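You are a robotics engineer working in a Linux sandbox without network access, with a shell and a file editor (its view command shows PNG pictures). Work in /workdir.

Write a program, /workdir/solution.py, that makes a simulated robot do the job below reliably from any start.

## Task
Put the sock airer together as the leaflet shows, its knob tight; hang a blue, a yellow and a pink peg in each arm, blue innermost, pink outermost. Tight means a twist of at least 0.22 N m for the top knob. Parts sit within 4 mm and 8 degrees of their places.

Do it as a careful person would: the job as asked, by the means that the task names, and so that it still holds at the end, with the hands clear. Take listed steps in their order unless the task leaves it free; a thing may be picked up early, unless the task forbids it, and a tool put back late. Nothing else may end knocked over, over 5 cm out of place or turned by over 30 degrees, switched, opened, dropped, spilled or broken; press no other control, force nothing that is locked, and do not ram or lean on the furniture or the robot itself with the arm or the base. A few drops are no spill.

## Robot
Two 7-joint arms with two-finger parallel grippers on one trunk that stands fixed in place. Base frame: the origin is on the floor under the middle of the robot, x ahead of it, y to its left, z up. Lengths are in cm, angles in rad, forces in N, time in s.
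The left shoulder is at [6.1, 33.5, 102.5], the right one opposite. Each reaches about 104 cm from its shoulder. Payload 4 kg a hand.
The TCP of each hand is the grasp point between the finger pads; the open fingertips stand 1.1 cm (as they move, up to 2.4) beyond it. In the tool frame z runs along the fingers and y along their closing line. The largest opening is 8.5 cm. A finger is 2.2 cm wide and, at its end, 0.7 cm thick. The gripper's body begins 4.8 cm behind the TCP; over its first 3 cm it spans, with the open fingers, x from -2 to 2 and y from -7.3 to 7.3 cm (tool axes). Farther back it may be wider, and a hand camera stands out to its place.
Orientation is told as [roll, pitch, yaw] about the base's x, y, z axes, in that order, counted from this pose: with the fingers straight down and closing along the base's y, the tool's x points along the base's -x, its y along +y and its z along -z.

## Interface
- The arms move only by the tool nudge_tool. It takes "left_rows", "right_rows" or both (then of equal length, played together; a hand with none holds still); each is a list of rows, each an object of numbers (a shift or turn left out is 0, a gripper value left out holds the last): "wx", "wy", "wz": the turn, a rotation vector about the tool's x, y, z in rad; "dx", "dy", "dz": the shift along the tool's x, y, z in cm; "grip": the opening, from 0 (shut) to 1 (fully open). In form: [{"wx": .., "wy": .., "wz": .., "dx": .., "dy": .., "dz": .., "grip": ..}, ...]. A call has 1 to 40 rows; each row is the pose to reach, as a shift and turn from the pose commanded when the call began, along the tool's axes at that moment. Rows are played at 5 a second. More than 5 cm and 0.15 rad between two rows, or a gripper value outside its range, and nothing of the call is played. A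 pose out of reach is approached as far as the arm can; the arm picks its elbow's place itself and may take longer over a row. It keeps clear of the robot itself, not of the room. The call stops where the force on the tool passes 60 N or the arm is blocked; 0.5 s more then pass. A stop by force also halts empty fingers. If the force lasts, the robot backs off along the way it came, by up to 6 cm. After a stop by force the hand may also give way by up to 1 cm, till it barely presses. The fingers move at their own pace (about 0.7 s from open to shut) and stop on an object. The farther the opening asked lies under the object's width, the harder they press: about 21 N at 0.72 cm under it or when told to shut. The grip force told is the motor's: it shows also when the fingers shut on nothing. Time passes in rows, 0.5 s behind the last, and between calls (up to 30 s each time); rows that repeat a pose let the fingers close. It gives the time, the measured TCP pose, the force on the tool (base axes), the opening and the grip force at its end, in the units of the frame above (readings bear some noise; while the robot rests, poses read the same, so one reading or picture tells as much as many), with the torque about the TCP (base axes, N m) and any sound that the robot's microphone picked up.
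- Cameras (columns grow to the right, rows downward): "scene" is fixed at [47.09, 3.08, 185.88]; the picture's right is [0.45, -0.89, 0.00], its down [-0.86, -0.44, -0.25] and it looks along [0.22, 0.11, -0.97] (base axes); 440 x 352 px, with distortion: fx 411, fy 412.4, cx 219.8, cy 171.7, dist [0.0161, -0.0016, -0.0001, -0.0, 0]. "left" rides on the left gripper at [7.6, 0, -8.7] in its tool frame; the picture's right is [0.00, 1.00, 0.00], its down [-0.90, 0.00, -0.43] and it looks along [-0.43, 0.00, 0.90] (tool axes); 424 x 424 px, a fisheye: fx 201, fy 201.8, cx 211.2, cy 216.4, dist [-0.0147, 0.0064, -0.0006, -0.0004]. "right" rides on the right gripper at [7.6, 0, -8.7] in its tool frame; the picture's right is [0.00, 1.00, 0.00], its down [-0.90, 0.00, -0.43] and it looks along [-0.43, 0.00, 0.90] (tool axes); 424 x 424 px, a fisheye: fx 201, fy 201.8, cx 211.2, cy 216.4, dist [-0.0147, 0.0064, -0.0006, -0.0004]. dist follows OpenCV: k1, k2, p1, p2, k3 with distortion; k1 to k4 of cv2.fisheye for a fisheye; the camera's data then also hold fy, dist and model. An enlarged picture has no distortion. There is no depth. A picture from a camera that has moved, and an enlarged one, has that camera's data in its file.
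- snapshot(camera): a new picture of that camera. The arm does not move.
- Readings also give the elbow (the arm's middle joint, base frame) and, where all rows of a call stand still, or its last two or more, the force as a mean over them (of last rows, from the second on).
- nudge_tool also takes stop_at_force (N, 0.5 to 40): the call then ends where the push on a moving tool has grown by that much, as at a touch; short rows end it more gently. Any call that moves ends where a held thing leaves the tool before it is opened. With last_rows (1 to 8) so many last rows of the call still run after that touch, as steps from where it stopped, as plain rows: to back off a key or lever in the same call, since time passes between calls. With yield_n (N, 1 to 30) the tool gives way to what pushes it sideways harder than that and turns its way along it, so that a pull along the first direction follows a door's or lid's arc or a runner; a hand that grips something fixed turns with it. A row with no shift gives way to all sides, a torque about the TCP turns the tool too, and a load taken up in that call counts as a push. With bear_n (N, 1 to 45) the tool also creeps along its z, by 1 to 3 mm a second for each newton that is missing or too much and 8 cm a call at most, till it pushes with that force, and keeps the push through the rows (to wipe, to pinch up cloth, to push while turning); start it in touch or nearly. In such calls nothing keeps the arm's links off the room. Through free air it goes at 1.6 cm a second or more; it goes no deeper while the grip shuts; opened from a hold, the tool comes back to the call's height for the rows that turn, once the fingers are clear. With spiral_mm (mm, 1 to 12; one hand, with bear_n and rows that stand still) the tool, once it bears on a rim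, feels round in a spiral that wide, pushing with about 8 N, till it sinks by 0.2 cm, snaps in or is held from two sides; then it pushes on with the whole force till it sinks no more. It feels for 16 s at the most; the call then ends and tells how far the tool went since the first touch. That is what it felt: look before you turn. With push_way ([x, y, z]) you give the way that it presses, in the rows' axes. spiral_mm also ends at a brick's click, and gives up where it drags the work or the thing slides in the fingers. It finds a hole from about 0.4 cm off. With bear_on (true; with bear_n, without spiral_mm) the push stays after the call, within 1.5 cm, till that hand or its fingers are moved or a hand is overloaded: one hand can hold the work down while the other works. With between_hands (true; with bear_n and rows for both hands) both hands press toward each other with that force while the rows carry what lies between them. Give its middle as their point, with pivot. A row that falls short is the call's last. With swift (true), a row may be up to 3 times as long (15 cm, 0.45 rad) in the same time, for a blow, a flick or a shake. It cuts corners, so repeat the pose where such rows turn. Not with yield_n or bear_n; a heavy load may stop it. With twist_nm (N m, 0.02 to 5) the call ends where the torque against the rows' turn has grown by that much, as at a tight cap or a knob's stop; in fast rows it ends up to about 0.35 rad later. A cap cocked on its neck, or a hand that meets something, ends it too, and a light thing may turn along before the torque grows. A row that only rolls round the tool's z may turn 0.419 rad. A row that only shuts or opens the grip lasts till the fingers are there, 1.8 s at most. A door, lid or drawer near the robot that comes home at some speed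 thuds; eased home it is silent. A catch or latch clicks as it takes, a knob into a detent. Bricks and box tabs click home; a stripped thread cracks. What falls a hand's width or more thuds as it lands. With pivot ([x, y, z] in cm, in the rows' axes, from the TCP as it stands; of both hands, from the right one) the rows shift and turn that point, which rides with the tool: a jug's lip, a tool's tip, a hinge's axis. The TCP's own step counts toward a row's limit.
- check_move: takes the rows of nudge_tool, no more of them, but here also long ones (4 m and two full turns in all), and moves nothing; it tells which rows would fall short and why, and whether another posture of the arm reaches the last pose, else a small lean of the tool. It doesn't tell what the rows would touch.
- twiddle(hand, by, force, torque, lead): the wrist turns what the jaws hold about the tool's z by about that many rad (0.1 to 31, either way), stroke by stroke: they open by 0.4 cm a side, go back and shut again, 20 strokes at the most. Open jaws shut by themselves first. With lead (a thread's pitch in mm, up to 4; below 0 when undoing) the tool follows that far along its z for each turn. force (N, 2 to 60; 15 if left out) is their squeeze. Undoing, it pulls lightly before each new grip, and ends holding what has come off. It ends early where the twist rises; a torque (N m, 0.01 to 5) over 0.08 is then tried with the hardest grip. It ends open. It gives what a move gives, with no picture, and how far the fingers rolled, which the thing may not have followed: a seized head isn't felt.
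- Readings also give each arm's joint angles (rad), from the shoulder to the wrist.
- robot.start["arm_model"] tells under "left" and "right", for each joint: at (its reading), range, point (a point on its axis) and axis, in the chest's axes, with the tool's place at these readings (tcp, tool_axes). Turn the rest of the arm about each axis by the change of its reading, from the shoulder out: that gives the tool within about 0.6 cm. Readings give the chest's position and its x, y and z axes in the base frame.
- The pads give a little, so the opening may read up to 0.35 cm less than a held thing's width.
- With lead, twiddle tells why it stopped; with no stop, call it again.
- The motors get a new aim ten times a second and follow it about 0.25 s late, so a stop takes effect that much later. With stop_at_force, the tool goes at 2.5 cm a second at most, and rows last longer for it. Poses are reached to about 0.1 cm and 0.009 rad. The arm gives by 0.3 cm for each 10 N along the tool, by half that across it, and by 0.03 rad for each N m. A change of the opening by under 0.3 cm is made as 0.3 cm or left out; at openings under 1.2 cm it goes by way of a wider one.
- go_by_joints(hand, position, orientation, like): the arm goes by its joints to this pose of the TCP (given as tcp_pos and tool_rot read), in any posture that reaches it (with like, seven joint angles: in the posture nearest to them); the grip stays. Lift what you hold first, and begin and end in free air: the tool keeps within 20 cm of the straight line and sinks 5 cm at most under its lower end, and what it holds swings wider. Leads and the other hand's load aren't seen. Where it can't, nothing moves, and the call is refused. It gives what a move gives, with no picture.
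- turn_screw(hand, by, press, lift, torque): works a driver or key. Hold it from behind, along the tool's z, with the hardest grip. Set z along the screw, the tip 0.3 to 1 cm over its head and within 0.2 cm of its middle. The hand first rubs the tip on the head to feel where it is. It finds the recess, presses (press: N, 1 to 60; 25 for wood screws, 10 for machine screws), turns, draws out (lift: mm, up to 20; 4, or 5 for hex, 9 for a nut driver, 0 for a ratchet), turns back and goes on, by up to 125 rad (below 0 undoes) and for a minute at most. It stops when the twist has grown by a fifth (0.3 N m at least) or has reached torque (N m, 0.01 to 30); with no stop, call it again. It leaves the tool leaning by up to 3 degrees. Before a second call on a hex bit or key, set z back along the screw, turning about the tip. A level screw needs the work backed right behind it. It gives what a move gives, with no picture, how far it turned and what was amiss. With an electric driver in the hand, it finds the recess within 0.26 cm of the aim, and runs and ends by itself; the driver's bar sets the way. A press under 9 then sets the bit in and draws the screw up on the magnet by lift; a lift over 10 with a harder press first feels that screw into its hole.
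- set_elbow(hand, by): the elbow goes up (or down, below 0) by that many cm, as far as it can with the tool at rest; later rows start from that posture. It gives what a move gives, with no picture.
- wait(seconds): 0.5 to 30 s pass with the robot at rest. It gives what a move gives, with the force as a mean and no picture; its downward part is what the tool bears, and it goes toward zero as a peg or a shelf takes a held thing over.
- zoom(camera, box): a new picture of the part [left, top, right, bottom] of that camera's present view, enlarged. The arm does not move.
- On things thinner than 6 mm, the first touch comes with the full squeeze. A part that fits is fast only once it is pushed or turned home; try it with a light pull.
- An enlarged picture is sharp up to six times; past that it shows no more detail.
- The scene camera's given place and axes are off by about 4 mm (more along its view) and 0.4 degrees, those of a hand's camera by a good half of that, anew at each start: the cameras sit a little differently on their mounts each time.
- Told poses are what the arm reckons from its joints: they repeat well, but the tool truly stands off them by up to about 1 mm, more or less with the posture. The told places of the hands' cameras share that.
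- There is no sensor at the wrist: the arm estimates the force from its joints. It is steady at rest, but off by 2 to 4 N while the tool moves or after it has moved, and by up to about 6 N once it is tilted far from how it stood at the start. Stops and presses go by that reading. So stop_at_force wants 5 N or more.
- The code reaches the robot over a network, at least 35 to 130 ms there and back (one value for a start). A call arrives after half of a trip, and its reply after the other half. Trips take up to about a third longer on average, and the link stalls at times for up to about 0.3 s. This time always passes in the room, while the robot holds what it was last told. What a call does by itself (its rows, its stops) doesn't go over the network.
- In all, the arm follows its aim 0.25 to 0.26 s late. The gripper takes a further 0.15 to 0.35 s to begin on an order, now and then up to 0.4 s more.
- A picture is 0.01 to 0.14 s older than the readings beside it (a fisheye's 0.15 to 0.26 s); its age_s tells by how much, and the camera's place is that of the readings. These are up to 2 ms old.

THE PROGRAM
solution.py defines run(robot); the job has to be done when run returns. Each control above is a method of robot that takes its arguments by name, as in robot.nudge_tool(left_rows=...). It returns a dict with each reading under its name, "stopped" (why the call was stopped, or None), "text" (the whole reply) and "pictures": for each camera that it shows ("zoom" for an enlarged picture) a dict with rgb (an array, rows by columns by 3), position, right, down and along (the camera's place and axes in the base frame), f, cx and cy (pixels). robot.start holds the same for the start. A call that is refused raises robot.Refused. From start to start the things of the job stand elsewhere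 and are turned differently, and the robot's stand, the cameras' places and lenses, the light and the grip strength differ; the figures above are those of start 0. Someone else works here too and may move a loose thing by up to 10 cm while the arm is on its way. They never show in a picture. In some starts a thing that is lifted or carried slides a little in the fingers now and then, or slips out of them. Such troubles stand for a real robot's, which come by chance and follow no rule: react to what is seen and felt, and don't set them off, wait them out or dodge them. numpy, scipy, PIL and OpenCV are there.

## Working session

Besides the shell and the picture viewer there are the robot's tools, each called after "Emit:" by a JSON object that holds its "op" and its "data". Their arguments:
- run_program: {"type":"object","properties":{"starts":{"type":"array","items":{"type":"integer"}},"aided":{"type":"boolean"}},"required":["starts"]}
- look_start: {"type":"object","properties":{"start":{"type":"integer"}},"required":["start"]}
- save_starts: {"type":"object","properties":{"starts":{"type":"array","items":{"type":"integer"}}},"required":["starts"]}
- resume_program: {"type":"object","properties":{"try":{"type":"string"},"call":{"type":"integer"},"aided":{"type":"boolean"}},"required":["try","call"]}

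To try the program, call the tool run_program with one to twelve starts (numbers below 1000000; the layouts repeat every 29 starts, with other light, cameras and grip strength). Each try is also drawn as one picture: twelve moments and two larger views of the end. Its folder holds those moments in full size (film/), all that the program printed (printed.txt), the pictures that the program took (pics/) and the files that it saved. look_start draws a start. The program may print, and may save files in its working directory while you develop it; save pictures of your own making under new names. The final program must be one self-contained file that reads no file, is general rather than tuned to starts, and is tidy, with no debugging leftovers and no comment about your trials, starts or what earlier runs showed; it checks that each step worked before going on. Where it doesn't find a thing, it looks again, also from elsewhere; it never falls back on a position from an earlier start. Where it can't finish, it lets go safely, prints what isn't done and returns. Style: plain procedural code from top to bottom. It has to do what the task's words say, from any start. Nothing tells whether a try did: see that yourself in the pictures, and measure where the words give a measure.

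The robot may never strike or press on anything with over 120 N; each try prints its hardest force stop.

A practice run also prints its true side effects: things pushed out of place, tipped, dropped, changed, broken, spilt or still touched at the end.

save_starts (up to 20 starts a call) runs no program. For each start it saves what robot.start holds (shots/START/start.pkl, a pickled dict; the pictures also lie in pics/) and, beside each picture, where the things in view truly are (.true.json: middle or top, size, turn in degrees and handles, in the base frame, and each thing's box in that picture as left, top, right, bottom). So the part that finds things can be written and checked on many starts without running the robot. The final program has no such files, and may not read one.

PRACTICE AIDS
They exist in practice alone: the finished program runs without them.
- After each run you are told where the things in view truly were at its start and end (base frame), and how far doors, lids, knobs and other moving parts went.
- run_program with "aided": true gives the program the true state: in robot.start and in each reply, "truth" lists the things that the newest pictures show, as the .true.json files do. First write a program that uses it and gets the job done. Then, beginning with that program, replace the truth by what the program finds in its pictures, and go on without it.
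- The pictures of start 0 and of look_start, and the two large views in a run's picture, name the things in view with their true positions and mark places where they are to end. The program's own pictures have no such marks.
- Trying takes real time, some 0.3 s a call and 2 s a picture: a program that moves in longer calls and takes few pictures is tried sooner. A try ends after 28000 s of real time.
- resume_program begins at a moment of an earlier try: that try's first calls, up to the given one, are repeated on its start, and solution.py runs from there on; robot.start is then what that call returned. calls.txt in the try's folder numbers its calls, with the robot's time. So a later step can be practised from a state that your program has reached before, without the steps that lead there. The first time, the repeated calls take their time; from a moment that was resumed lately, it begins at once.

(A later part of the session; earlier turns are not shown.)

```bash
cd /workdir; cat src/00_head.py src/10_models.py src/12_parts.py
```

```text
"""Builds the sock airer: post, hub, four arms, knob, then the blue, yellow and pink pegs.

Parts are found by colour in the scene camera and measured by fitting their edges in the
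hand cameras. Lengths are in cm; a pose is a 4 x 4 matrix in the base frame.
"""
import collections
import itertools

import cv2
import numpy as np
from scipy.spatial.transform import Rotation

HANDS = ("left", "right")
OTHER = {"left": "right", "right": "left"}
X, Y, Z = np.eye(3)
DOWN = np.diag([-1.0, 1.0, -1.0])
DEG = np.pi / 180
NO_BOXES = np.zeros((0, 15))

SIDE = {"left": 1, "right": -1}
SHOULDER = {hand: np.array([6.1, 33.5 * SIDE[hand], 102.5]) for hand in HANDS}
UPPER_ARM, FOREARM, WRIST_TO_TOOL = 42.1, 31.4, 30.95
STRETCH = 71.3
GIVE = 0.08  # how far the arm yields to each newton
FULL_OPENING = 8.5
TABLE = 72.0
BOARD = TABLE + 0.9

# What is known of the robot and of the things on the table.
state = {}
Match = collections.namedtuple("Match", "evidence share pose")


class Setback(Exception):
    """A step did not work; the caller looks again and tries anew."""


# ---------------------------------------------------------------- geometry

def unit(v):
    v = np.asarray(v, float)
    return v / (np.linalg.norm(v, axis=-1, keepdims=True) + 1e-12)


def length(v):
    return np.linalg.norm(v, axis=-1)


def turn(vector):
    return cv2.Rodrigues(np.asarray(vector, float))[0]


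def turn_vector(rotation):
    return Rotation.from_matrix(rotation).as_rotvec()


def turn_onto(a, b):
    """The shortest turn, as a vector, that takes direction a to direction b."""
    axis = np.cross(a, b)
    return unit(axis) * np.arctan2(length(axis), a @ b)


def pose(position=(0, 0, 0), rotation=np.eye(3)):
    result = np.eye(4)
    result[:3, :3] = rotation
    result[:3, 3] = position
    return result


def spin(angle):
    return pose(rotation=turn(Z * angle))


def inverse(poses):
    return np.linalg.inv(poses)


def shifted(poses, offset):
    result = np.array(poses)
    result[..., :3, 3] += offset
    return result


def apply(frame, points):
    return np.asarray(points, float) @ frame[:3, :3].T + frame[:3, 3]


def turned_about(frame, vector, where):
    """A pose, turned about a frame's origin by a vector in that frame's axes."""
    return frame @ pose(rotation=turn(vector)) @ inverse(frame) @ where


def blend(a, b, share):
    rotation = a[:3, :3] @ turn(share * turn_vector(a[:3, :3].T @ b[:3, :3]))
    return pose(a[:3, 3] + share * (b[:3, 3] - a[:3, 3]), rotation)


def apart(a, b):
    """Distance and angle between two poses."""
    cosine = (np.trace(a[:3, :3].T @ b[:3, :3]) - 1) / 2
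    return length(a[:3, 3] - b[:3, 3]), np.arccos(np.clip(cosine, -1, 1))


def boxes(*spans):
    """Boxes from (x0, x1, y0, y1, z0, z1); each is a row of middle, half sizes and axes."""
    spans = np.array(spans, float).reshape(-1, 3, 2)
    half = np.abs(spans[..., 1] - spans[..., 0]) / 2
    return np.c_[spans.mean(2), half, np.tile(np.eye(3).ravel(), (len(spans), 1))]


def placed(frames, solids):
    """The boxes moved into a frame, or into each of several."""
    frames = np.reshape(frames, (-1, 4, 4))
    turns = frames[:, :3, :3].transpose(0, 2, 1)
    middles = solids[:, :3] @ turns + frames[:, None, :3, 3]
    axes = solids[:, 6:].reshape(-1, 3) @ turns
    return np.c_[middles.reshape(-1, 3), np.tile(solids[:, 3:6], (len(frames), 1)), axes.reshape(-1, 9)]


def grown(solids, margin):
    return np.c_[solids[:, :3], solids[:, 3:6] + margin, solids[:, 6:]]


def corners(solids):
    signs = np.array(list(itertools.product((-1, 1), repeat=3)))
    return solids[:, None, :3] + (signs * solids[:, None, 3:6]) @ solids[:, 6:].reshape(-1, 3, 3)


def gaps(first, second, enough):
    """For each of the first boxes, its least gap to the second ones; below 0 where they overlap."""
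    if len(first) > 2000:
        return np.concatenate([gaps(some, second, enough) for some in np.array_split(first, len(first) // 1000)])
    offsets = first[None, :, :3] - second[:, None, :3]
    local = offsets @ second[:, 6:].reshape(-1, 3, 3).transpose(0, 2, 1)
    rough = length(np.maximum(np.abs(local) - second[:, None, 3:6], 0)) - length(first[:, 3:6])
    j, i = np.nonzero(rough < enough)
    a, b = first[i, 6:].reshape(-1, 3, 3), second[j, 6:].reshape(-1, 3, 3)
    axes = np.concatenate([a, b, unit(np.cross(a[:, :, None], b[:, None]).reshape(-1, 9, 3))], 1)
    spaces = np.abs(axes @ offsets[j, i, :, None])
    spaces -= np.abs(axes @ a.transpose(0, 2, 1)) @ first[i, 3:6, None]
    spaces -= np.abs(axes @ b.transpose(0, 2, 1)) @ second[j, 3:6, None]
    result = np.full(len(first), float(enough))
    np.minimum.at(result, i, np.where(length(axes) > 0.5, spaces[..., 0], -np.inf).max(1))
    return result


def clearance(first, second, enough=4.0):
    return gaps(first, second, enough).min(initial=enough)


def hidden(points, eye, solids):
    """Which of the points have a box between them and the eye."""
    if not len(solids) or not len(points):
        return np.zeros(len(points), bool)
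    axes = solids[:, 6:].reshape(-1, 3, 3).transpose(0, 2, 1)
    start = (points[None] - solids[:, None, :3]) @ axes
    way = (eye - points)[None] @ axes + 1e-9
    reach = solids[:, None, 3:6] / np.abs(way)
    enter = (-start / way - reach).max(2)
    leave = (-start / way + reach).min(2)
    return ((enter < leave) & (leave > 0) & (enter < 1)).any(0)


# ---------------------------------------------------------------- shapes of the parts

def rectangle(half_x, half_y, z, x=0.0, y=0.0):
    return np.array([(1, -1, 0), (1, 1, 0), (-1, 1, 0), (-1, -1, 0)]) * (half_x, half_y, 0) + (x, y, z)


def circle(radius, z, count=24, lobes=0.0):
    angles = (np.arange(count) + 0.5) * 2 * np.pi / count
    radii = radius + lobes * np.cos(6 * angles)
    return np.c_[radii * np.cos(angles), radii * np.sin(angles), np.full(count, z)]


def edge(start, end, face_a, face_b, rounding):
    """Samples of one edge; each is a row of point, stretch of edge, both faces' normals and rounding."""
    size = length(end - start)
    count = max(int(round(4.5 * size ** 0.65)), 1) if size > 0.6 else 1
    points = start + (end - start) * ((np.arange(count) + 0.8) / (count + 0.6))[:, None]
    return np.c_[points, np.tile(np.r_[(end - start) / count, face_a, face_b, rounding], (count, 1))]


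def loft(rings, rounding=0.0, ribs=True, skip=()):
    """The edges of a body that joins the rings, lowest first, less the rings in skip."""
    rings = np.array(rings)
    nexts = np.roll(rings, -1, 1)
    walls = unit(np.cross(nexts[:-1] - rings[:-1], rings[1:] - rings[:-1]))
    faces = np.concatenate([[walls[0] * 0 - Z], walls, [walls[0] * 0 + Z]])
    edges = []
    for level, corner in np.ndindex(rings.shape[:2]):
        here = rings[level, corner]
        if level not in skip:
            edges.append(edge(here, nexts[level, corner], *faces[level:level + 2, corner], rounding))
        if ribs and level < len(walls):
            sides = walls[level, corner - 1], walls[level, corner]
            edges.append(edge(here, rings[level + 1, corner], *sides, rounding))
    return np.concatenate(edges)


def rim(ring, face):
    """The edges of a hole's mouth."""
    return np.concatenate([edge(a, b, face, face, 0.0) for a, b in zip(ring, np.roll(ring, -1, 0))])


def block(half_x, half_y, low, high, rounding=0.0, x=0.0, y=0.0, skip=()):
    rings = [rectangle(half_x - rounding, half_y - rounding, z, x, y) for z in (low + rounding, high - rounding)]
    return loft(rings, rounding, skip=skip)


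def shape(edges, solids, inset=0.05):
    """A part's edges, the boxes that it fills, and slightly smaller ones that block the view."""
    edges = np.concatenate(edges)
    middle = (edges[:, :3].min(0) + edges[:, :3].max(0)) / 2
    return {"edges": edges, "solids": solids, "core": grown(solids, -inset), "middle": middle,
            "radius": length(edges[:, :3] - middle).max()}


def foot_shape():
    disc = loft([circle(7.0, 0.5, 60), circle(7.0, 1.3, 60)], 0.5, ribs=False)
    edges = [disc, block(1.59, 1.59, 2.2, 5.2, skip=(0,)), rim(rectangle(0.83, 0.83, 5.2), Z)]
    plates = [placed(spin(angle), boxes((-7, 7, -2.9, 2.9, 0, 1.8))) for angle in np.arange(4) * np.pi / 4]
    result = shape(edges, np.concatenate([boxes((-1.6, 1.6, -1.6, 1.6, 0, 5.2))] + plates))
    return {**result, "core": result["core"][:1]}


def post_shape():
    body = loft([rectangle(0.62, 0.62, 0), rectangle(0.8, 0.8, 0.3), rectangle(0.8, 0.8, 13.5)])
    spigot = loft([rectangle(0.5, 0.5, 13.5), rectangle(0.5, 0.5, 15.3), rectangle(0.39, 0.39, 15.7)], skip=(0,))
    stud = loft([rectangle(0.001, 0.001, 15.8), rectangle(0.001, 0.001, 17.7)], 0.38, skip=(0, 1))
    crown = loft([circle(0.38, 17, 12), circle(0.38, 17.8, 12), circle(0.3, 17.9, 12)], ribs=False, skip=(0,))
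    solids = boxes((-0.8, 0.8, -0.8, 0.8, 0.2, 13.5), (-0.5, 0.5, -0.5, 0.5, 13, 15.3),
                   (-0.32, 0.32, -0.32, 0.32, 15, 17.9))
    return shape([body, rim(rectangle(0.5, 0.5, 13.5), Z), spigot, stud, crown], solids)


def hub_shape():
    holes = [(0.51, 0, 0), (0.53, 1.9, 0), (0.53, -1.9, 0), (0.53, 0, 1.9), (0.53, 0, -1.9)]
    rims = [rim(rectangle(half, half, 1.1 * side, x, y), side * Z) for half, x, y in holes for side in (1, -1)]
    return shape([block(2.8, 2.8, -1.1, 1.1)] + rims, boxes((-2.8, 2.8, -2.8, 2.8, -1.1, 1.1)))


def arm_shape():
    rims = [rim(rectangle(0.75, 0.5, 0.4 * side, x), side * Z) for x in SLOTS.values() for side in (1, -1)]
    rings = [rectangle(half, half, z, TENON) for half, z in ((0.4, -2.4), (0.51, -2.15), (0.51, -0.4))]
    solids = boxes((-6.8, 6.8, -1.1, 1.1, -0.4, 0.4), (TENON - 0.5, TENON + 0.5, -0.5, 0.5, -2.3, 0))
    return shape([block(6.8, 1.1, -0.4, 0.4, 0.08), loft(rings, skip=(2,))] + rims, solids)


def knob_shape():
    base = loft([circle(2.0, z, 48, 0.09) for z in (0, 1)], ribs=False, skip=(1,))
    top = loft([circle(1.9, z, 48, 0.09) for z in (0, 1.5)], 0.1, ribs=False, skip=(0,))
    flanks = loft([circle(1.85, z, 48, 0.09) for z in (0, 1.45)], 0.15, skip=(0, 1))
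    plates = [placed(spin(angle), boxes((-1.05, 1.05, -1.9, 1.9, 0, 1.6))) for angle in np.arange(3) * np.pi / 3]
    return shape([base, top, flanks, rim(circle(0.5, 0, 12), -Z)], np.concatenate(plates + [boxes((-1, 1, -1, 1, 0, 2.2))]), 0.2)


def peg_shape():
    shank = loft([rectangle(0.54, 0.45, -6), rectangle(0.7, 0.45, -5.05), rectangle(0.7, 0.45, -1.4)], skip=(1, 2))
    solids = boxes((-1, 1, -0.7, 0.7, -1.4, 0), (-0.65, 0.65, -0.45, 0.45, -6, 0))
    return shape([block(1, 0.7, -1.4, 0, 0.22), shank], solids, 0.12)


def blocks_shape(*spans):
    edges = [block((x1 - x0) / 2, (y1 - y0) / 2, z0, z1, 0, (x0 + x1) / 2, (y0 + y1) / 2)
             for x0, x1, y0, y1, z0, z1 in spans]
    return shape(edges, boxes(*spans))


def fingers_shape():
    """The outline of the open gripper as its camera sees it."""
    lines = np.array([[(-1.1, 4.285, -2.6), (-1.1, 4.285, 0.5)], [(1.1, 4.95, -2.6), (1.1, 4.95, 0.5)],
                      [(1.03, 4.4, 0.85), (1.03, 5.01, 0.85)], [(-0.6, 4.285, 1.1), (0.6, 4.285, 1.1)],
                      [(0.886, 0.8, -4.8), (0.886, 1.5, -4.8)], [(-1.7, 4.73, -2.55), (-1.7, 3.33, -4.1)]])
    return shape([edge(a, b, X, -X, 0) for a, b in np.r_[lines, lines * (1, -1, 1)]], NO_BOXES)


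def joined(pieces):
    """One shape from pairs of a shape and its pose."""
    edges = [np.c_[apply(where, model["edges"][:, :3]),
                   (model["edges"][:, 3:12].reshape(-1, 3, 3) @ where[:3, :3].T).reshape(-1, 9),
                   model["edges"][:, 12]] for model, where in pieces]
    return shape(edges, np.concatenate([placed(where, model["core"]) for model, where in pieces]), 0)


SLOTS = {"blue": -1.8, "yellow": 1.7, "pink": 5.2}
TENON = -6.1
SHAPES = {"foot": foot_shape(), "post": post_shape(), "hub": hub_shape(), "arm": arm_shape(),
          "knob": knob_shape(), "peg": peg_shape(), "fingers": fingers_shape(),
          "stand": blocks_shape((-1.8, 1.8, -1.8, 1.8, 0, 1.7)),
          "board": blocks_shape((-13, 13, -3.7, 29.2, -0.9, 0), (-12.25, 12.25, -1.5, 1.5, 0, 1.95),
                                (-6.85, -5.95, 5.25, 15.15, 0, 2.4), (0.25, 1.15, 5.25, 15.15, 0, 2.4))}
SHAPES["hub on post"] = joined([(SHAPES["hub"], np.eye(4)), (SHAPES["post"], pose(-14.6 * Z))])
HOLDERS = {"peg": [pose((4.2 * k - 10.5, 0, 6)) for k in range(6)], "post": [pose((5, 22.7, 0))]}


def fingertip(opening):
    """How far the fingertips stand beyond the tool's point."""
    return 1.1 + 0.93 * (np.sqrt(5.71 ** 2 - (opening / 2 - 0.49) ** 2) - 4.30)


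def hand_solids(opening, closed=None):
    """The gripper as boxes in the tool's frame; with closed, all that it sweeps as it comes and shuts that far."""
    closed, back = (opening, 0) if closed is None else (closed, 6)
    inner, outer, tip = closed / 2, opening / 2, fingertip(closed)
    finger = boxes((-0.8, 0.8, inner, outer + 0.7, tip - 1, tip),
                   (-1.1, 1.1, inner, outer + 0.7, tip - 3.8, tip - 0.3),
                   (-0.75, 0.75, inner, outer + 1.35, tip - 4.8, tip - 0.75),
                   (-1.9, 1.9, inner, outer + 3.05, tip - 7.5, tip - 4.3))
    body = boxes((-2, 2, -6.6, 6.6, -9.5 - back, -4.8), (-3.8, 3.8, -4.3, 4.3, -15, -6.5),
                 (-4.7, 4.7, -4.7, 4.7, -35, -15), (-5.7, -3, -2, 2, -11 - back, -6.3),
                 (6.7, 10.1, -1.4, 1.4, -12 - back, -8.3), (3, 8.5, -4.6, 4.6, -19 - back, -12))
    return np.concatenate([finger, placed(spin(np.pi), finger), body])


def finger_screens(opening):
    """What the gripper hides from its own camera."""
    inner, tip = opening / 2, fingertip(opening)
    finger = boxes((-1.15, 1.15, inner + 0.1, inner + 0.8, tip - 4, tip + 0.05),
                   (-0.8, 0.8, inner + 0.1, inner + 1.4, tip - 4.8, tip - 0.6),
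                   (-1.9, 1.9, inner + 0.1, inner + 3.05, tip - 7.5, tip - 4.6))
    return np.concatenate([finger, placed(spin(np.pi), finger), boxes((-2, 2, -6.6, 6.6, -9.5, -5.35))])
```

```bash
cd /workdir; cat src/20_fit.py src/30_robot.py
```

```text
# ---------------------------------------------------------------- measuring in pictures

def project(view, points):
    local = (points - view["pose"][:3, 3]) @ view["pose"][:3, :3]
    return local[..., :2] / np.maximum(local[..., 2:], 0.1) * view["f"] + view["centre"]


def sample(image, pixels):
    pixels = pixels.astype(np.float32)
    return cv2.remap(image, pixels[..., 0], pixels[..., 1], cv2.INTER_LINEAR, borderMode=cv2.BORDER_REPLICATE)


def in_picture(view, pixels, margin=2):
    return ((pixels > margin) & (pixels < np.array(view["rgb"].shape[1::-1]) - 1 - margin)).all(-1)


def visible_edges(model, where, view):
    """Edge samples that the view shows: points, pixels, outward normals, outline flags, lengths in pixels."""
    eye = apply(inverse(where), view["pose"][:3, 3])
    points, along, face_a, face_b, rounding = np.split(model["edges"], [3, 6, 9, 12], 1)
    sight = unit(eye - points)
    facing = np.sort(np.c_[(face_a * sight).sum(1), (face_b * sight).sum(1)], 1)
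    outline = facing[:, 0] < 0
    outward = unit(np.cross(along, sight))
    outward *= np.where((outward * (face_a + face_b)).sum(1, keepdims=True) < 0, -1, 1)
    points = points + rounding * np.where(outline[:, None], outward, unit(face_a + face_b))
    keep = (facing[:, 1] > 0) & (outline | (rounding[:, 0] < 0.11) & (facing[:, 0] > 0.12))
    keep &= length(np.cross(unit(along), sight)) > 0.1
    pixels = project(view, apply(where, points))
    keep &= in_picture(view, pixels)
    keep[keep] = ~hidden(points[keep], eye, model["core"])
    keep[keep] = ~hidden(apply(where, points[keep]), view["pose"][:3, 3], view["blockers"])
    points, pixels = points[keep], pixels[keep]
    tangent = project(view, apply(where, points + along[keep])) - pixels
    normals = unit(np.c_[-tangent[:, 1], tangent[:, 0]])
    beyond = project(view, apply(where, points + 0.01 * outward[keep])) - pixels
    normals *= np.sign((normals * beyond).sum(1, keepdims=True))
    return points, pixels, normals, outline[keep], length(tangent)


def nearest_edges(image, pixels, normals, reach):
    """For each pixel, how far along its normal the likeliest image edge lies, and its strength."""
    step = 0.5 if reach < 5 else 1.0
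    offsets = np.arange(-reach - 2, reach + 2.1, step)
    line = pixels[:, None] + offsets[:, None] * normals[:, None]
    aside = np.c_[-normals[:, 1], normals[:, 0]][:, None]
    profile = sum(sample(image, line + k * aside) for k in (-2, 0, 2)) / 3
    slope = length(profile[:, 2:] - profile[:, :-2]) / (2 * step)
    left, peak, right = slope[:, :-2], slope[:, 1:-1], slope[:, 2:]
    strength = peak ** 2 / (peak ** 2 + 12) * ((peak >= left) & (peak > right))
    liking = strength * np.sqrt(peak) * np.exp(-(1.5 * offsets[2:-2] / reach) ** 2)
    best = np.arange(len(pixels)), liking.argmax(1)
    between = (right - left)[best] / (2 * np.maximum((2 * peak - left - right)[best], 1e-3))
    return offsets[2:-2][best[1]] + step * np.clip(between, -1, 1), strength[best]


def nudged(where, change):
    return where @ pose(change[:3], turn(change[3:]))


def pixel_scale(view, point):
    return view["f"] / max((point - view["pose"][:3, 3]) @ view["pose"][:3, 2], 1)


def fit(model, where, view, expected, slack, about, reaches):
    """Moves the model onto the edges in the view.

    slack tells how far it may be from the expected pose: three shifts and three turns in the frame about.
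    """
    firmness = np.diag(1 / np.square(slack))
    for reach in reaches:
        points, pixels, normals = visible_edges(model, where, view)[:3]
        if len(points) < 8:
            break
        points = apply(where, points)
        slopes = [project(view, points + 0.001 * axis) - pixels for axis in about[:3, :3].T]
        by_shift = np.stack([(slope * normals).sum(1) for slope in slopes], 1) * 1000
        rows = np.c_[by_shift, np.cross(apply(inverse(about), points), by_shift)]
        offsets, strengths = nearest_edges(view["rgb"], pixels, normals, reach)
        back = inverse(about) @ expected @ inverse(where) @ about
        pull = firmness @ np.r_[back[:3, 3], turn_vector(back[:3, :3])]
        change = np.zeros(6)
        for scale in (0.8, 0.4, 0.25, 0.25):
            weights = strengths / (1 + ((offsets - rows @ change) / (scale * reach)) ** 2) ** 2 * 0.5 / reach
            change = np.linalg.solve((rows.T * weights) @ rows + firmness, (rows.T * weights) @ offsets + pull)
        where = nudged(about, change) @ inverse(about) @ where
    return where


GREY = [(0, 0.7, 0, 0.18), (0, -0.5, 0, 0.15), (1, -0.35, 0, 0.1), (-1, 0.35, 0, 0.1)]
# Each colour is a set of bounds on log(green / red), log(blue / red) and log(green).
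COLOURS = {"mint": [(1, 0, 0, -0.06), (1, -0.6, 0, -0.09)], "blue": [(0, 0.5, 0, -0.14)],
           "pink": [(-1, 0, 0, -0.14), (-1.35, 1, 0, -0.06)], "brown": [(0, -0.7, 0, -0.36)],
           "yellow": [(1.15, -0.5, 0, -0.19), (0, -0.5, 0, -0.25)], "any": [(0, 0, 0, 1)],
           "white": GREY + [(0, 0, 0.3, -1.27)], "dark": GREY + [(0, 0, -0.3, 1.48)]}


def chroma(rgb):
    red, green, blue = np.moveaxis(np.log(rgb + 4), -1, 0)
    return np.stack([green - red, blue - red, green], -1)


def tinted(view, colour, leeway=0.0):
    """The view's picture with a fourth layer that tells, from 0 to 1, where it has that colour."""
    bounds = np.array(COLOURS[colour], np.float32)
    if "chroma" not in view:
        view["chroma"] = chroma(view["rgb"])
    margin = np.min([view["chroma"] @ bound[:3] + bound[3] for bound in bounds], 0)
    return np.dstack([view["rgb"], np.clip((margin + leeway) / 0.08 + 0.5, 0, 1)])


def rated(model, where, view, layers):
    """A pose with the share of the model's edges that the view confirms, and their net length."""
    _, pixels, normals, outline, lengths = visible_edges(model, where, view)
    if len(pixels) < 8:
        return Match(-np.inf, 0.0, where)
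    offsets, strengths = nearest_edges(view["rgb"], pixels, normals, 2.5)
    inside, outside = sample(layers, np.array([pixels - 3 * normals, pixels + 3 * normals]))[..., 3]
    found = strengths * np.exp(-(offsets / 1.5) ** 2)
    found *= 0.2 + 0.8 * np.where(outline, inside, np.maximum(inside, outside))
    # Edges that fall on one another in the picture count once.
    pixels = pixels + offsets[:, None] * normals
    between = pixels[:, None] - pixels
    across = (between * normals).sum(2)
    along = np.abs((between * normals[:, ::-1] * (-1, 1)).sum(2))
    overlap = np.exp(-(across / 3) ** 2) * np.maximum(1 - along / lengths, 0) * (normals @ normals.T) ** 4
    weights = lengths / overlap.sum(1) / pixel_scale(view, apply(where, model["middle"]))
    evidence = weights @ (found - np.where(outline, 0.4, 0.25))
    weights *= np.where(outline, 1, 0.5)
    return Match(evidence, weights @ found / (weights.sum() + 1.5), where)


def slid(model, guess, view, layers, span):
    """The guess, shifted across the view to where colour and contrast suit it best, and a score."""
    _, pixels, normals, outline, _ = visible_edges(model, guess, view)
    if outline.sum() < 8:
        return guess, 0.0
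    scale = pixel_scale(view, apply(guess, model["middle"]))
    grain = np.clip(span / 7, 0.1, 0.35)
    steps = np.arange(-round(span / grain), round(span / grain) + 1) * grain
    shifts = np.stack(np.meshgrid(steps, steps), -1).reshape(-1, 1, 2)
    pixels, normals = (values[outline][::outline.sum() // 70 + 1] for values in (pixels, normals))
    inside, outside = (sample(layers, pixels + scale * (shifts + side * grain * normals)) for side in (-1, 1))
    contrast = np.square(inside - outside)[..., :3].sum(-1)
    scores = (inside[..., 3] * (1 - 0.5 * outside[..., 3]) * contrast / (contrast + 400)).mean(1)
    return shifted(guess, view["pose"][:3, :2] @ shifts[scores.argmax(), 0]), scores.max()


def locate(model, guesses, view, layers, span, slack, about=None):
    """The match near one of the guesses that the view bears out best."""
    def frame(where):
        return pose(apply(where, model["middle"])) if about is None else about

    def settled(start, guess):
        reach = np.clip(0.45 * pixel_scale(view, apply(start, model["middle"])), 6, 12)
        where = fit(model, start, view, guess, slack, frame(start), (reach, 0.7 * reach, 4, 2.5, 2))
        return rated(model, where, view, layers), guess

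    rough = sorted(((*slid(model, guess, view, layers, span), guess) for guess in guesses), key=lambda r: -r[1])
    results = [settled(start, guess) for start, _, guess in rough[:16]] + [settled(guesses[0], guesses[0])]
    chance = np.random.default_rng(0)
    scatter = np.minimum(slack, (0.15, 0.15, 0.3, 0.15, 0.15, 0.05))
    for kept, rounds in ((4, 3), (1, 6)):
        results = sorted(results, key=lambda result: -result[0].evidence)[:kept]
        for k in list(range(len(results))) * rounds:
            match, guess = results[k]
            jolt = nudged(frame(match.pose), chance.normal(size=6) * scatter) @ inverse(frame(match.pose))
            results[k] = max(results[k], settled(jolt @ match.pose, guess), key=lambda result: result[0].evidence)
    return results[0][0]


# ---------------------------------------------------------------- the robot

def call(name, **arguments):
    try:
        reply = getattr(state["robot"], name)(**arguments)
    except state["robot"].Refused as refusal:
        raise Setback(f"the robot refused: {refusal}") from refusal
    if "left_tcp_pos" in reply:
        state["reading"] = reply
    return reply


def reading(hand, name):
    return np.array(state["reading"][f"{hand}_{name}"], float)


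def tool(hand):
    rotation = Rotation.from_euler("xyz", reading(hand, "tool_rot")).as_matrix()
    return pose(reading(hand, "tcp_pos"), rotation @ DOWN)


def posture(hand, poses):
    """With the elbow up: the span from shoulder to wrist, the wrist's bend, its downward part, and its roll."""
    wrist = wrist_of(hand, poses)
    span = length(wrist)
    across = unit(np.cross(wrist, Z))
    cosine = np.clip((span ** 2 + FOREARM ** 2 - UPPER_ARM ** 2) / (2 * span * FOREARM), -1, 1)[..., None]
    forearm = cosine * unit(wrist) - np.sqrt(1 - cosine ** 2) * np.cross(across, unit(wrist))
    local = np.stack([np.cross(across, forearm), across, forearm], -2) @ poses[..., :3, :3]
    twist = np.arctan2(local[..., 1, 0] - local[..., 0, 1], local[..., 0, 0] + local[..., 1, 1])
    swivel = np.arctan2(-local[..., 1, 2], np.abs(local[..., 0, 2]) + 0.2)
    roll = (twist - swivel + np.pi) % (2 * np.pi) - np.pi
    return span, np.arccos(np.clip(local[..., 2, 2], -1, 1)), -local[..., 0, 2], roll


def strain(hand, poses):
    """How awkward tool poses are for the arm; infinite where they are out of its reach."""
    span, bend, downward, roll = posture(hand, poses)
    cost = (np.maximum(span - 64, 0) / 7) ** 2 + (roll / 2.5) ** 4 + (np.maximum(bend - 1.6, 0) / 0.35) ** 2
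    cost = cost + 1.5 * np.clip((0.4 - downward) / 0.4, 0, 1) * np.clip((1.2 - bend) / 0.8, 0, 1)
    return np.where((span < STRETCH) & (span > 31) & (bend < 1.95) & (np.abs(roll) < 2.75), cost, np.inf)


def wrist_of(hand, poses):
    return poses[..., :3, 3] - WRIST_TO_TOOL * poses[..., :3, 2] - SHOULDER[hand]


def drawn_in(hand, goal):
    """The pose, shifted toward the shoulder as far as the arm's length asks."""
    wrist = wrist_of(hand, goal)
    excess = length(wrist[:2]) - np.sqrt(STRETCH ** 2 - 1 - wrist[2] ** 2)
    return shifted(goal, -max(excess, 0) * unit(wrist * (1, 1, 0)))


def sweep(hand, start, goal, long_way=False):
    """Closely spaced poses that take the wrist round the shoulder; the tool may roll the long way."""
    wrists = [wrist_of(hand, end) for end in (start, goal)]
    headings = [np.arctan2(wrist[1], wrist[0]) for wrist in wrists]
    first, last = (turn(-Z * heading) @ end[:3, :3] for heading, end in zip(headings, (start, goal)))
    swing = turn_onto(first[:, 2], last[:, 2])
    roll = turn_vector((turn(swing) @ first).T @ last)[2]
    if long_way:
        roll -= np.copysign(2 * np.pi, roll)
    turning = np.hypot(length(swing), roll) + abs(headings[1] - headings[0])
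    path = []
    for share in np.linspace(0, 1, int(max(apart(start, goal)[0], turning / 0.033)) + 2):
        heading, radius, height = np.array([headings, [length(wrist[:2]) for wrist in wrists],
                                            [start[2, 3], goal[2, 3]]]) @ (1 - share, share)
        rotation = turn(Z * heading) @ turn(share * swing) @ first @ turn(share * roll * Z)
        position = SHOULDER[hand] + turn(Z * heading) @ X * radius + WRIST_TO_TOOL * rotation[:, 2]
        path.append(drawn_in(hand, pose([*position[:2], height], rotation)))
    return [start] + path[1:-1] + [goal]


def thinned(path):
    """As few of the poses as the limits on a row allow."""
    kept = [path[0]]
    for here, following in zip(path[1:], path[2:]):
        distance, angle = apart(kept[-1], following)
        if distance > 4.1 or angle > 0.135:
            kept.append(here)
    return kept[1:] + [path[-1]]


def steps(start, goal, step):
    distance, angle = apart(start, goal)
    count = int(max(distance / step, angle / 0.1)) + 1
    return [blend(start, goal, (k + 1) / count) for k in range(count)]


def rows_for(hand, path):
    moves = [inverse(state["aim"][hand]) @ goal for goal in path]
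    values = [np.r_[turn_vector(move[:3, :3]), move[:3, 3]].tolist() for move in moves]
    return {f"{hand}_rows": [dict(zip(("wx", "wy", "wz", "dx", "dy", "dz"), row)) for row in values]}


def follow(hand, path, **options):
    """Plays the poses; tells whether the tool got to the last one. A lost load is a setback."""
    while path:
        part = list(itertools.takewhile(lambda goal: apart(state["aim"][hand], goal)[1] < 2.8, path[:40]))
        path = path[len(part):]
        stopped = call("nudge_tool", **rows_for(hand, part), **options)["stopped"]
        distance, angle = apart(part[-1], tool(hand))
        leeway = 1 + GIVE * options.get("stop_at_force", 0)
        arrived = not stopped and distance < leeway and angle < 0.08 * leeway
        state["aim"][hand] = part[-1] if arrived else tool(hand)
        check_load(hand)
        if not arrived:
            return False
    return True


def check_load(hand):
    """Keeps track of a held part."""
    load = state["load"][hand]
    if load:
        load["part"]["pose"] = tool(hand) @ load["hold"]
    if load and reading(hand, "opening") < load["width"] - 0.6:
        state["load"][hand] = None
        lose(load["part"])
        raise Setback(f"the {load['part']['name']} left the {hand} hand")


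def glide(hand, path):
    """Follows poses through free air and comes to rest."""
    if not follow(hand, path + path[-1:] * 3):
        raise Setback(f"the {hand} hand did not get where it was sent")
    distance, angle = apart(state["aim"][hand], tool(hand))
    share = 1.0 if distance > 0.13 or angle > 0.01 else 0.3
    state["aim"][hand] = blend(state["aim"][hand], tool(hand), share)


def slide(hand, goal, step=2.5):
    glide(hand, steps(state["aim"][hand], goal, step))


def press(hand, goal, force, step=0.4):
    """Moves straight toward a pose until the push has grown by force, and then eases off."""
    if follow(hand, steps(state["aim"][hand], goal, step) + [goal], stop_at_force=force):
        if apart(goal, tool(hand))[0] > 0.25:
            follow(hand, [tool(hand)] * 2)


def grip(hand, opening):
    if abs(reading(hand, "opening") - opening) > 0.25:
        call("nudge_tool", **{f"{hand}_rows": [{"grip": float(np.clip(opening / FULL_OPENING, 0, 1))}]})


def told_pose(picture):
    axes = np.array([picture["right"], picture["down"], picture["along"]]).T
    return pose(picture["position"], Rotation.from_matrix(axes).as_matrix())


def camera_pose(camera):
    told = state["mount"][camera] if camera == "scene" else tool(camera) @ state["mount"][camera]
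    return told @ state["correction"][camera]


def zoom_box(camera, rays):
    """The part of the camera's own picture that holds the rays, or None."""
    lens = state["lens"][camera]
    angles = np.arctan2(length(rays[:, :2]), rays[:, 2])
    radii = angles if lens.get("model") == "fisheye" else np.tan(np.minimum(angles, 1.3))
    pixels = lens["f"] * radii[:, None] * unit(rays[:, :2]) + (lens["cx"], lens["cy"])
    low = np.maximum(np.floor(pixels.min(0)) - 1, 0)
    high = np.minimum(np.ceil(pixels.max(0)) + 2, lens["rgb"].shape[1::-1])
    return [int(v) for v in (*low, *high)] if (high - low).min() >= 12 else None


def enlargement(camera, to_rays, columns, rows):
    """Those columns and rows of a view, from one enlarged picture; not a number where it shows nothing."""
    size = columns[1] - columns[0], rows[1] - rows[0]
    box = zoom_box(camera, np.array([(u, v, 1) for u in np.linspace(*columns, 3)
                                     for v in np.linspace(*rows, 3)]) @ to_rays.T)
    if not box:
        return np.full((size[1], size[0], 3), np.nan)
    picture = call("zoom", camera=camera, box=box)["pictures"]["zoom"]
    lens = np.c_[picture["f"] * X, picture["f"] * Y, [picture["cx"], picture["cy"], 1]]
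    warp = lens @ to_rays @ np.c_[X, Y, [columns[0], rows[0], 1]]
    return cv2.warpPerspective(picture["rgb"].astype(np.float32), warp, size, borderValue=(np.nan,) * 3,
                               flags=cv2.INTER_LINEAR | cv2.WARP_INVERSE_MAP)


def look(camera, centre, radius, scale=None):
    """A view round a point, from one enlargement.

    With a scale, in pixels to the cm, it is put together from several, and faces straight down where it can.
    """
    size = 400 if scale is None else int(2 * radius * scale)
    eye = camera_pose(camera)
    sight = centre - eye[:3, 3]
    along = -Z if scale and unit(sight)[2] < -0.75 else unit(sight)
    tilt = pose(rotation=turn(turn_onto(Z, along @ eye[:3, :3])))
    f = size / (2 * radius) * (sight @ along)
    view = {"pose": eye @ tilt, "f": f, "centre": np.zeros(2), "camera": camera, "blockers": NO_BOXES}
    view["centre"] = size / 2 - project(view, centre)
    to_rays = tilt[:3, :3] @ inverse(np.c_[f * X, f * Y, [*view["centre"], 1]])
    canvas = np.full((size, size, 3), (150, 125, 95), np.float32)
    cuts = np.linspace(0, size, int(np.ceil(size / 400)) + 1).astype(int)
    tiles = list(itertools.product(zip(cuts, cuts[1:]), repeat=2)) if size > 400 else []
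    for count, (columns, rows) in enumerate([((0, size), (0, size))] + tiles):
        fresh = enlargement(camera, to_rays, columns, rows)
        seen = np.isfinite(fresh[..., 0])
        if seen.any():
            patch = canvas[slice(*rows), slice(*columns)]
            exposure = np.median((patch[seen] + 1) / (fresh[seen] + 1), 0) if count else 1
            patch[seen] = fresh[seen] * exposure
    view["rgb"] = cv2.GaussianBlur(canvas, (0, 0), 0.7) * state["gains"][camera]
    return view


def wake(robot):
    state.clear()
    state.update(robot=robot, reading=robot.start, lens={}, mount={}, correction={}, gains={})
    state.update(aim={hand: tool(hand) for hand in HANDS}, load=dict.fromkeys(HANDS))
    for camera in ("scene",) + HANDS:
        picture = robot.start["pictures"].get(camera) or call("snapshot", camera=camera)["pictures"][camera]
        base = np.eye(4) if camera == "scene" else tool(camera)
        state["lens"][camera] = picture
        state["mount"][camera] = inverse(base) @ told_pose(picture)
        state["correction"][camera] = np.eye(4)
        state["gains"][camera] = np.ones(3, np.float32)


def facing(position, heading, lean=0.0):
    """A tool pose with the camera on the side of heading, and the fingers leaning that way."""
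    return pose(position, turn(Z * (heading + np.pi)) @ turn(Y * lean) @ DOWN)


def heading_of(hand, point):
    return np.arctan2(point[1] - SHOULDER[hand][1], point[0] - SHOULDER[hand][0])


def swing_over(hand, goal):
    """Goes to a pose by the joints, into the plain posture with the elbow up."""
    like = [-SIDE[hand] * heading_of(hand, goal[:3, 3] - WRIST_TO_TOOL * goal[:3, 2]), 0.4, 0, 1.6, 0, 1.1,
            float(posture(hand, goal)[3])]
    angles = Rotation.from_matrix(goal[:3, :3] @ DOWN).as_euler("xyz")
    call("go_by_joints", hand=hand, position=goal[:3, 3].tolist(), orientation=angles.tolist(), like=like)
    call("wait", seconds=0.5)
    state["aim"][hand] = tool(hand)
    check_load(hand)


def table_middle():
    eye = camera_pose("scene")
    return eye[:3, 3] + eye[:3, 2] * (TABLE - eye[2, 3]) / eye[2, 2]


def rest_pose(hand, outward=85 * DEG):
    heading = heading_of(hand, table_middle()) + SIDE[hand] * outward
    return facing(SHOULDER[hand] + turn(Z * heading) @ (29, 0, 4), heading)


def viewpoint(hand, point):
    """A pose from which the hand's camera overlooks the table round a point."""
    return drawn_in(hand, facing([*point[:2], 98], heading_of(hand, point), 28 * DEG))
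```

```bash
cd /workdir; cat src/40_survey.py
```

```text
# ---------------------------------------------------------------- finding the things

# The ways in which each kind of thing can lie, as turns from upright.
RESTS = {"board": [0 * X], "foot": [0 * X], "post": [90 * DEG * X], "hub": [0 * X, 90 * DEG * X],
         "arm": [k * 45 * DEG * X for k in range(8)], "knob": [0 * X, 90 * DEG * X, 180 * DEG * X],
         "peg": [90 * DEG * X, 90 * DEG * Y, 180 * DEG * X]}
FLAT = (10, 10, 0.01, 0.001, 0.001, 0.5)
TUMBLED = (10, 10, 1.0, 0.3, 0.3, 0.5)
UNROLLED = (1, 1, 1, 0.002, 0.2, 0.2)
STANDING = (1, 1, 0.03, 0.01, 0.01, 0.05)
SEEN = 0.38
TABLE_TOP = boxes((-100, 200, -200, 200, TABLE - 50, TABLE))


def things(*statuses, kind=None):
    return [thing for thing in state["things"] if thing["status"] in statuses and kind in (None, thing["kind"])]


def add_thing(kind, colour, where=np.eye(4), status="missing"):
    name = f"{colour} peg" if kind == "peg" else kind
    state["things"].append({"number": len(state["things"]), "name": name, "kind": kind, "colour": colour,
                            "pose": where, "status": status, "standing": kind in ("peg", "post"),
                            "host": None, "shunned": 0.0, "misses": 0})


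def layers_for(thing, view):
    """The view tinted for a thing; the post, and whatever is held, take on the colours round them."""
    if thing["kind"] == "post" or thing["status"] == "held":
        return tinted(view, "any")
    return tinted(view, thing["colour"], 0.1 if thing["kind"] == "knob" else 0.02)


def solids_of(group, key="solids"):
    return np.concatenate([NO_BOXES] + [placed(thing["pose"], SHAPES[thing["kind"]][key]) for thing in group])


def limbs(hand):
    """Boxes round one of the robot's arms and its gripper."""
    joints = [SHOULDER[hand], reading(hand, "elbow"), SHOULDER[hand] + wrist_of(hand, tool(hand))]
    links = [placed(pose(a, turn(turn_onto(Z, unit(b - a)))), boxes((-5, 5, -5, 5, -5, length(b - a) + 5)))
             for a, b in zip(joints, joints[1:])]
    return np.concatenate(links + [placed(tool(hand), hand_solids(reading(hand, "opening")))])


def present_but(*subjects):
    return [thing for thing in things("loose", "fitted", "held") if thing not in subjects]


def screened(view, *subjects):
    """The view, knowing of all that may hide the subjects in it."""
    robot = [placed(tool(hand), finger_screens(reading(hand, "opening"))) if hand == view["camera"] else limbs(hand)
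             for hand in HANDS]
    view["blockers"] = np.concatenate([TABLE_TOP, solids_of(present_but(*subjects), "core")] + robot)
    return view


def blank_view(eye, blockers):
    """A view without a picture, wide enough for anything, to tell what an eye would see."""
    return {"pose": eye, "f": 1.0, "centre": np.full(2, 50.0), "rgb": np.zeros((100, 100)), "blockers": blockers}


def in_sight(thing, view):
    """The share of a thing's edges that nothing hides in the view."""
    shown, total = (len(visible_edges(SHAPES[thing["kind"]], thing["pose"], one)[0])
                    for one in (screened(view, thing), blank_view(view["pose"], NO_BOXES)))
    return shown / max(total, 1)


def laid(kind, point, rotation):
    """The pose of a thing that lies turned that way with its middle over the point."""
    where = pose(point - rotation @ SHAPES[kind]["middle"], rotation)
    ground = TABLE if kind in ("board", "foot") else BOARD
    return shifted(where, Z * (ground - corners(placed(where, SHAPES[kind]["solids"]))[..., 2].min()))


def levelled(kind, where):
    """The pose, turned about the thing's middle until it lies on a face; an arm is only rolled."""
    up = unit(where[2, :3] * (kind != "arm", 1, 1))
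    face = np.sign(up) * (np.arange(3) == np.abs(up).argmax())
    middle = pose(SHAPES[kind]["middle"])
    return where @ middle @ pose(rotation=turn(turn_onto(face, up))) @ inverse(middle)


def turned_right(match, view, layers, lying):
    """Of the four ways in which an arm's bar fills one place, that which the view and its supports bear out."""
    halves = [np.r_[boxes((-6.8, 0, -1.1, 1.1, -0.4, 0.4)), SHAPES["arm"]["solids"][1:]],
              boxes((-1.2, 6.8, -1.1, 1.1, -0.4, 0.4))]
    doubt = 0.01 * apart(view["pose"], match.pose)[0]

    def merit(way):
        gaps = [abs(clearance(placed(way.pose, half), view["blockers"])) for half in halves if lying]
        return way.evidence - sum(max(gap - doubt, 0) / doubt for gap in gaps)

    flips = [pose(rotation=turn(np.pi * axis)) for axis in (0 * X, X, Y, Z)]
    return max((rated(SHAPES["arm"], match.pose @ flip, view, layers) for flip in flips), key=merit)


def grounded(kind, match, view):
    """The match, shifted a little along the line of sight until the thing rests on what is under it."""
    sight = match.pose[:3, 3] - view["pose"][:3, 3]
    poses = [shifted(match.pose, share * sight) for share in np.linspace(0.016, -0.016, 25)]
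    free = gaps(placed(poses, SHAPES[kind]["solids"]), view["blockers"], 1).reshape(25, -1).min(1) > 0.02
    return match if free[0] or not free.any() else match._replace(pose=poses[free.argmax()])


def locate_lying(kind, guesses, view, layers, span):
    """Like locate, for a thing that lies flat unless the view clearly tells otherwise."""
    model = SHAPES[kind]
    if kind in ("board", "foot"):
        return locate(model, guesses, view, layers, span, FLAT)
    free = locate(model, guesses, view, layers, span, TUMBLED)
    if kind == "arm":
        free = turned_right(free, view, layers, True)
        flat = grounded(kind, locate(model, [levelled(kind, free.pose)], view, layers, 0.2, UNROLLED, free.pose), view)
    else:
        level = levelled(kind, free.pose)
        sight = apply(level, model["middle"]) - view["pose"][:3, 3]
        lowest = corners(placed(level, model["solids"]))[..., 2].min()
        guesses = [shifted(level, sight * (ground - lowest) / sight[2]) for ground in (BOARD, TABLE)]
        flat = locate(model, guesses, view, layers, 0.3, FLAT)
    return flat if flat.evidence > 0.94 * free.evidence - 0.4 else grounded(kind, free, view)


def find_again(thing, view, span=1.5):
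    """Measures a loose thing near its last place; tells whether it is there."""
    kind, layers = thing["kind"], layers_for(thing, view)
    if thing["standing"]:
        match = locate(SHAPES[kind], [thing["pose"]], screened(view, thing), layers, span, STANDING)
    else:
        turns = {"arm": [turn(roll) for roll in RESTS["arm"]], "peg": [np.eye(3), turn(Z * 90 * DEG)]}.get(kind, [np.eye(3)])
        guesses = [thing["pose"] @ pose(rotation=rotation) for rotation in turns]
        match = locate_lying(kind, guesses, screened(view, thing), layers, span)
    moved = length(apply(match.pose, SHAPES[kind]["middle"]) - apply(thing["pose"], SHAPES[kind]["middle"])) > 0.7
    found = match.share > SEEN + 0.17 * moved
    if found:
        thing["pose"] = match.pose
    return found


def blot(view, layers, solids):
    """Takes the colour out of the view where the solids are."""
    mask = np.ones(layers.shape[:2], np.uint8)
    for outline in project(view, corners(solids)):
        cv2.fillConvexPoly(mask, cv2.convexHull(np.clip(outline, -9999, 9999).astype(np.int32)), 0)
    layers[..., 3] *= mask


def blobs(view, layers, kind):
    """Where on the table patches of colour lie that could be a thing of that kind."""
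    eye = view["pose"]
    area = {"board": 600, "foot": 170, "hub": 24, "arm": 18, "knob": 12, "peg": 5, "post": 20}[kind]
    mask = cv2.morphologyEx((layers[..., 3] > 0.5).astype(np.uint8), cv2.MORPH_OPEN, np.ones((5, 5), np.uint8))
    found = []
    for contour in cv2.findContours(mask, cv2.RETR_LIST, cv2.CHAIN_APPROX_SIMPLE)[0]:
        centre, sides, _ = cv2.minAreaRect(contour)
        ray = eye[:3, :3] @ np.r_[(centre - view["centre"]) / view["f"], 1]
        point = eye[:3, 3] + ray * (BOARD + 1 - eye[2, 3]) / min(ray[2], -0.05)
        scale = pixel_scale(view, point)
        if 0.3 < cv2.contourArea(contour) / scale ** 2 / area < 12 and (kind == "board" or on_table(point)):
            found.append((point, np.clip(abs(max(sides) / scale / 2 - SHAPES[kind]["radius"]) + 1.5, 2, 12)))
    return found


def on_table(point):
    places = [apply(inverse(board["pose"]), point) for board in things("loose", kind="board")]
    return any(abs(x) < 36 and -12 < y < 42 for x, y, _ in places)


def seek(group, view, leeway):
    """Looks all over the view for missing things that are alike."""
    kind, colour = group[0]["kind"], group[0]["colour"]
    layers = tinted(view, colour, leeway)
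    blot(view, layers, grown(solids_of(t for t in things("loose", "fitted") if t["colour"] == colour), 0.35))
    yaws = np.linspace(0, 2 * np.pi, int(7 * SHAPES[kind]["radius"]), endpoint=False)
    for thing in group:
        best = Match(0, SEEN, None)
        for point, span in blobs(view, layers, kind):
            guesses = [laid(kind, point, turn(Z * yaw) @ turn(rest)) for rest in RESTS[kind] for yaw in yaws]
            best = max(best, locate_lying(kind, guesses, screened(view), layers, span), key=lambda m: m.share)
            if best.share > 0.62:
                break
        if best.pose is None:
            return
        thing.update(pose=best.pose, status="loose", standing=False)
        blot(view, layers, grown(solids_of([thing]), 0.35))


def seek_standing(group, view):
    """Looks for pegs in the racks, or for the post in its stand."""
    kind, layers = group[0]["kind"], layers_for(group[0], view)
    places = [board["pose"] @ place for board in things("loose", kind="board") for place in HOLDERS[kind]]
    matches = [locate(SHAPES[kind], [place], screened(view), layers, 0.7, STANDING) for place in places
               if all(apart(place, thing["pose"])[0] > 2 for thing in things("loose", kind=kind))]
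    for thing, match in zip(group, sorted(matches, key=lambda match: -match.share)):
        if match.share > SEEN:
            thing.update(pose=match.pose, status="loose")


def relocate(thing, where):
    """Notes a new pose of a thing; what is fitted on it goes along."""
    for guest in things("fitted"):
        if guest["host"] is thing:
            relocate(guest, where @ inverse(thing["pose"]) @ guest["pose"])
    thing["pose"] = where


def lose(thing):
    """Notes that a thing is gone, with all that was fitted on it."""
    for guest in things("fitted"):
        if guest["host"] is thing:
            lose(guest)
    for seat in state["seats"]:
        if seat["part"] is thing:
            seat.update(part=None, done=False)
    thing.update(status="missing", host=None, pose=np.eye(4), standing=False, shunned=0.0, misses=0)


def find_airer(view):
    """Measures what is built so far as one body, wherever it may have been pushed."""
    built = things("fitted")
    foot = built[0]["pose"]
    model = joined([(SHAPES[thing["kind"]], inverse(foot) @ thing["pose"]) for thing in built])
    layers = np.maximum(tinted(view, "white"), tinted(view, "mint"))
    for span, yaws in ((1.5, [0]), (12, np.arange(-45, 45, 4) * DEG)):
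        match = locate(model, [foot @ spin(yaw) for yaw in yaws], screened(view, *built), layers, span, FLAT)
        if match.share > SEEN:
            relocate(built[0], match.pose)
            return


def missing(name):
    return [thing for thing in things("missing") if thing["name"] == name]


def survey(view, leeway=0.0):
    """Measures anew the things that the view shows well, and seeks the missing ones in it."""
    if things("fitted") and in_sight(things("fitted")[0], view) > 0.3:
        find_airer(view)
    for thing in things("loose"):
        shown = in_sight(thing, view)
        if shown > 0.4 and not find_again(thing, view) and shown > 0.6:
            thing["status"] = "missing"
    for name in dict.fromkeys(thing["name"] for thing in things("missing")):
        untouched = [thing for thing in missing(name) if thing["standing"]]
        if untouched:
            seek_standing(untouched, view)
        if missing(name):
            seek(missing(name), view, leeway)


def balance(view, share):
    """Sets the camera's colours so that the table's wood, the brighter half of the view's middle, has its true hue."""
    middle = slice(*(int(len(view["rgb"]) * (1 + side * share) / 2) for side in (-1, 1)))
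    values = chroma(view["rgb"][middle, middle]).reshape(-1, 3)
    green, blue, _ = np.median(values[values[:, 2] >= np.median(values[:, 2])], 0) - (-0.16, -0.43, 0)
    gains = np.exp([green, 0, green - blue]).astype(np.float32)
    state["gains"][view["camera"]] *= gains
    view["rgb"] *= gains


def align(view, model, where, span, slack):
    """Corrects the camera's place by how far a model whose pose is known seems to be off."""
    eye = camera_pose(view["camera"])
    match = locate(model, [where], view, tinted(view, "any"), span, slack, eye)
    if match.share > SEEN:
        state["correction"][view["camera"]] @= inverse(eye) @ where @ inverse(match.pose) @ eye
    return match.share > SEEN


def list_things():
    state["things"] = []
    for kind, colour, count in (("board", "brown", 2), ("foot", "white", 1), ("post", "white", 1),
                                ("hub", "white", 1), *(("peg", colour, 4) for colour in SLOTS),
                                ("arm", "mint", 4), ("knob", "dark", 1)):
        for _ in range(count):
            add_thing(kind, colour)
```

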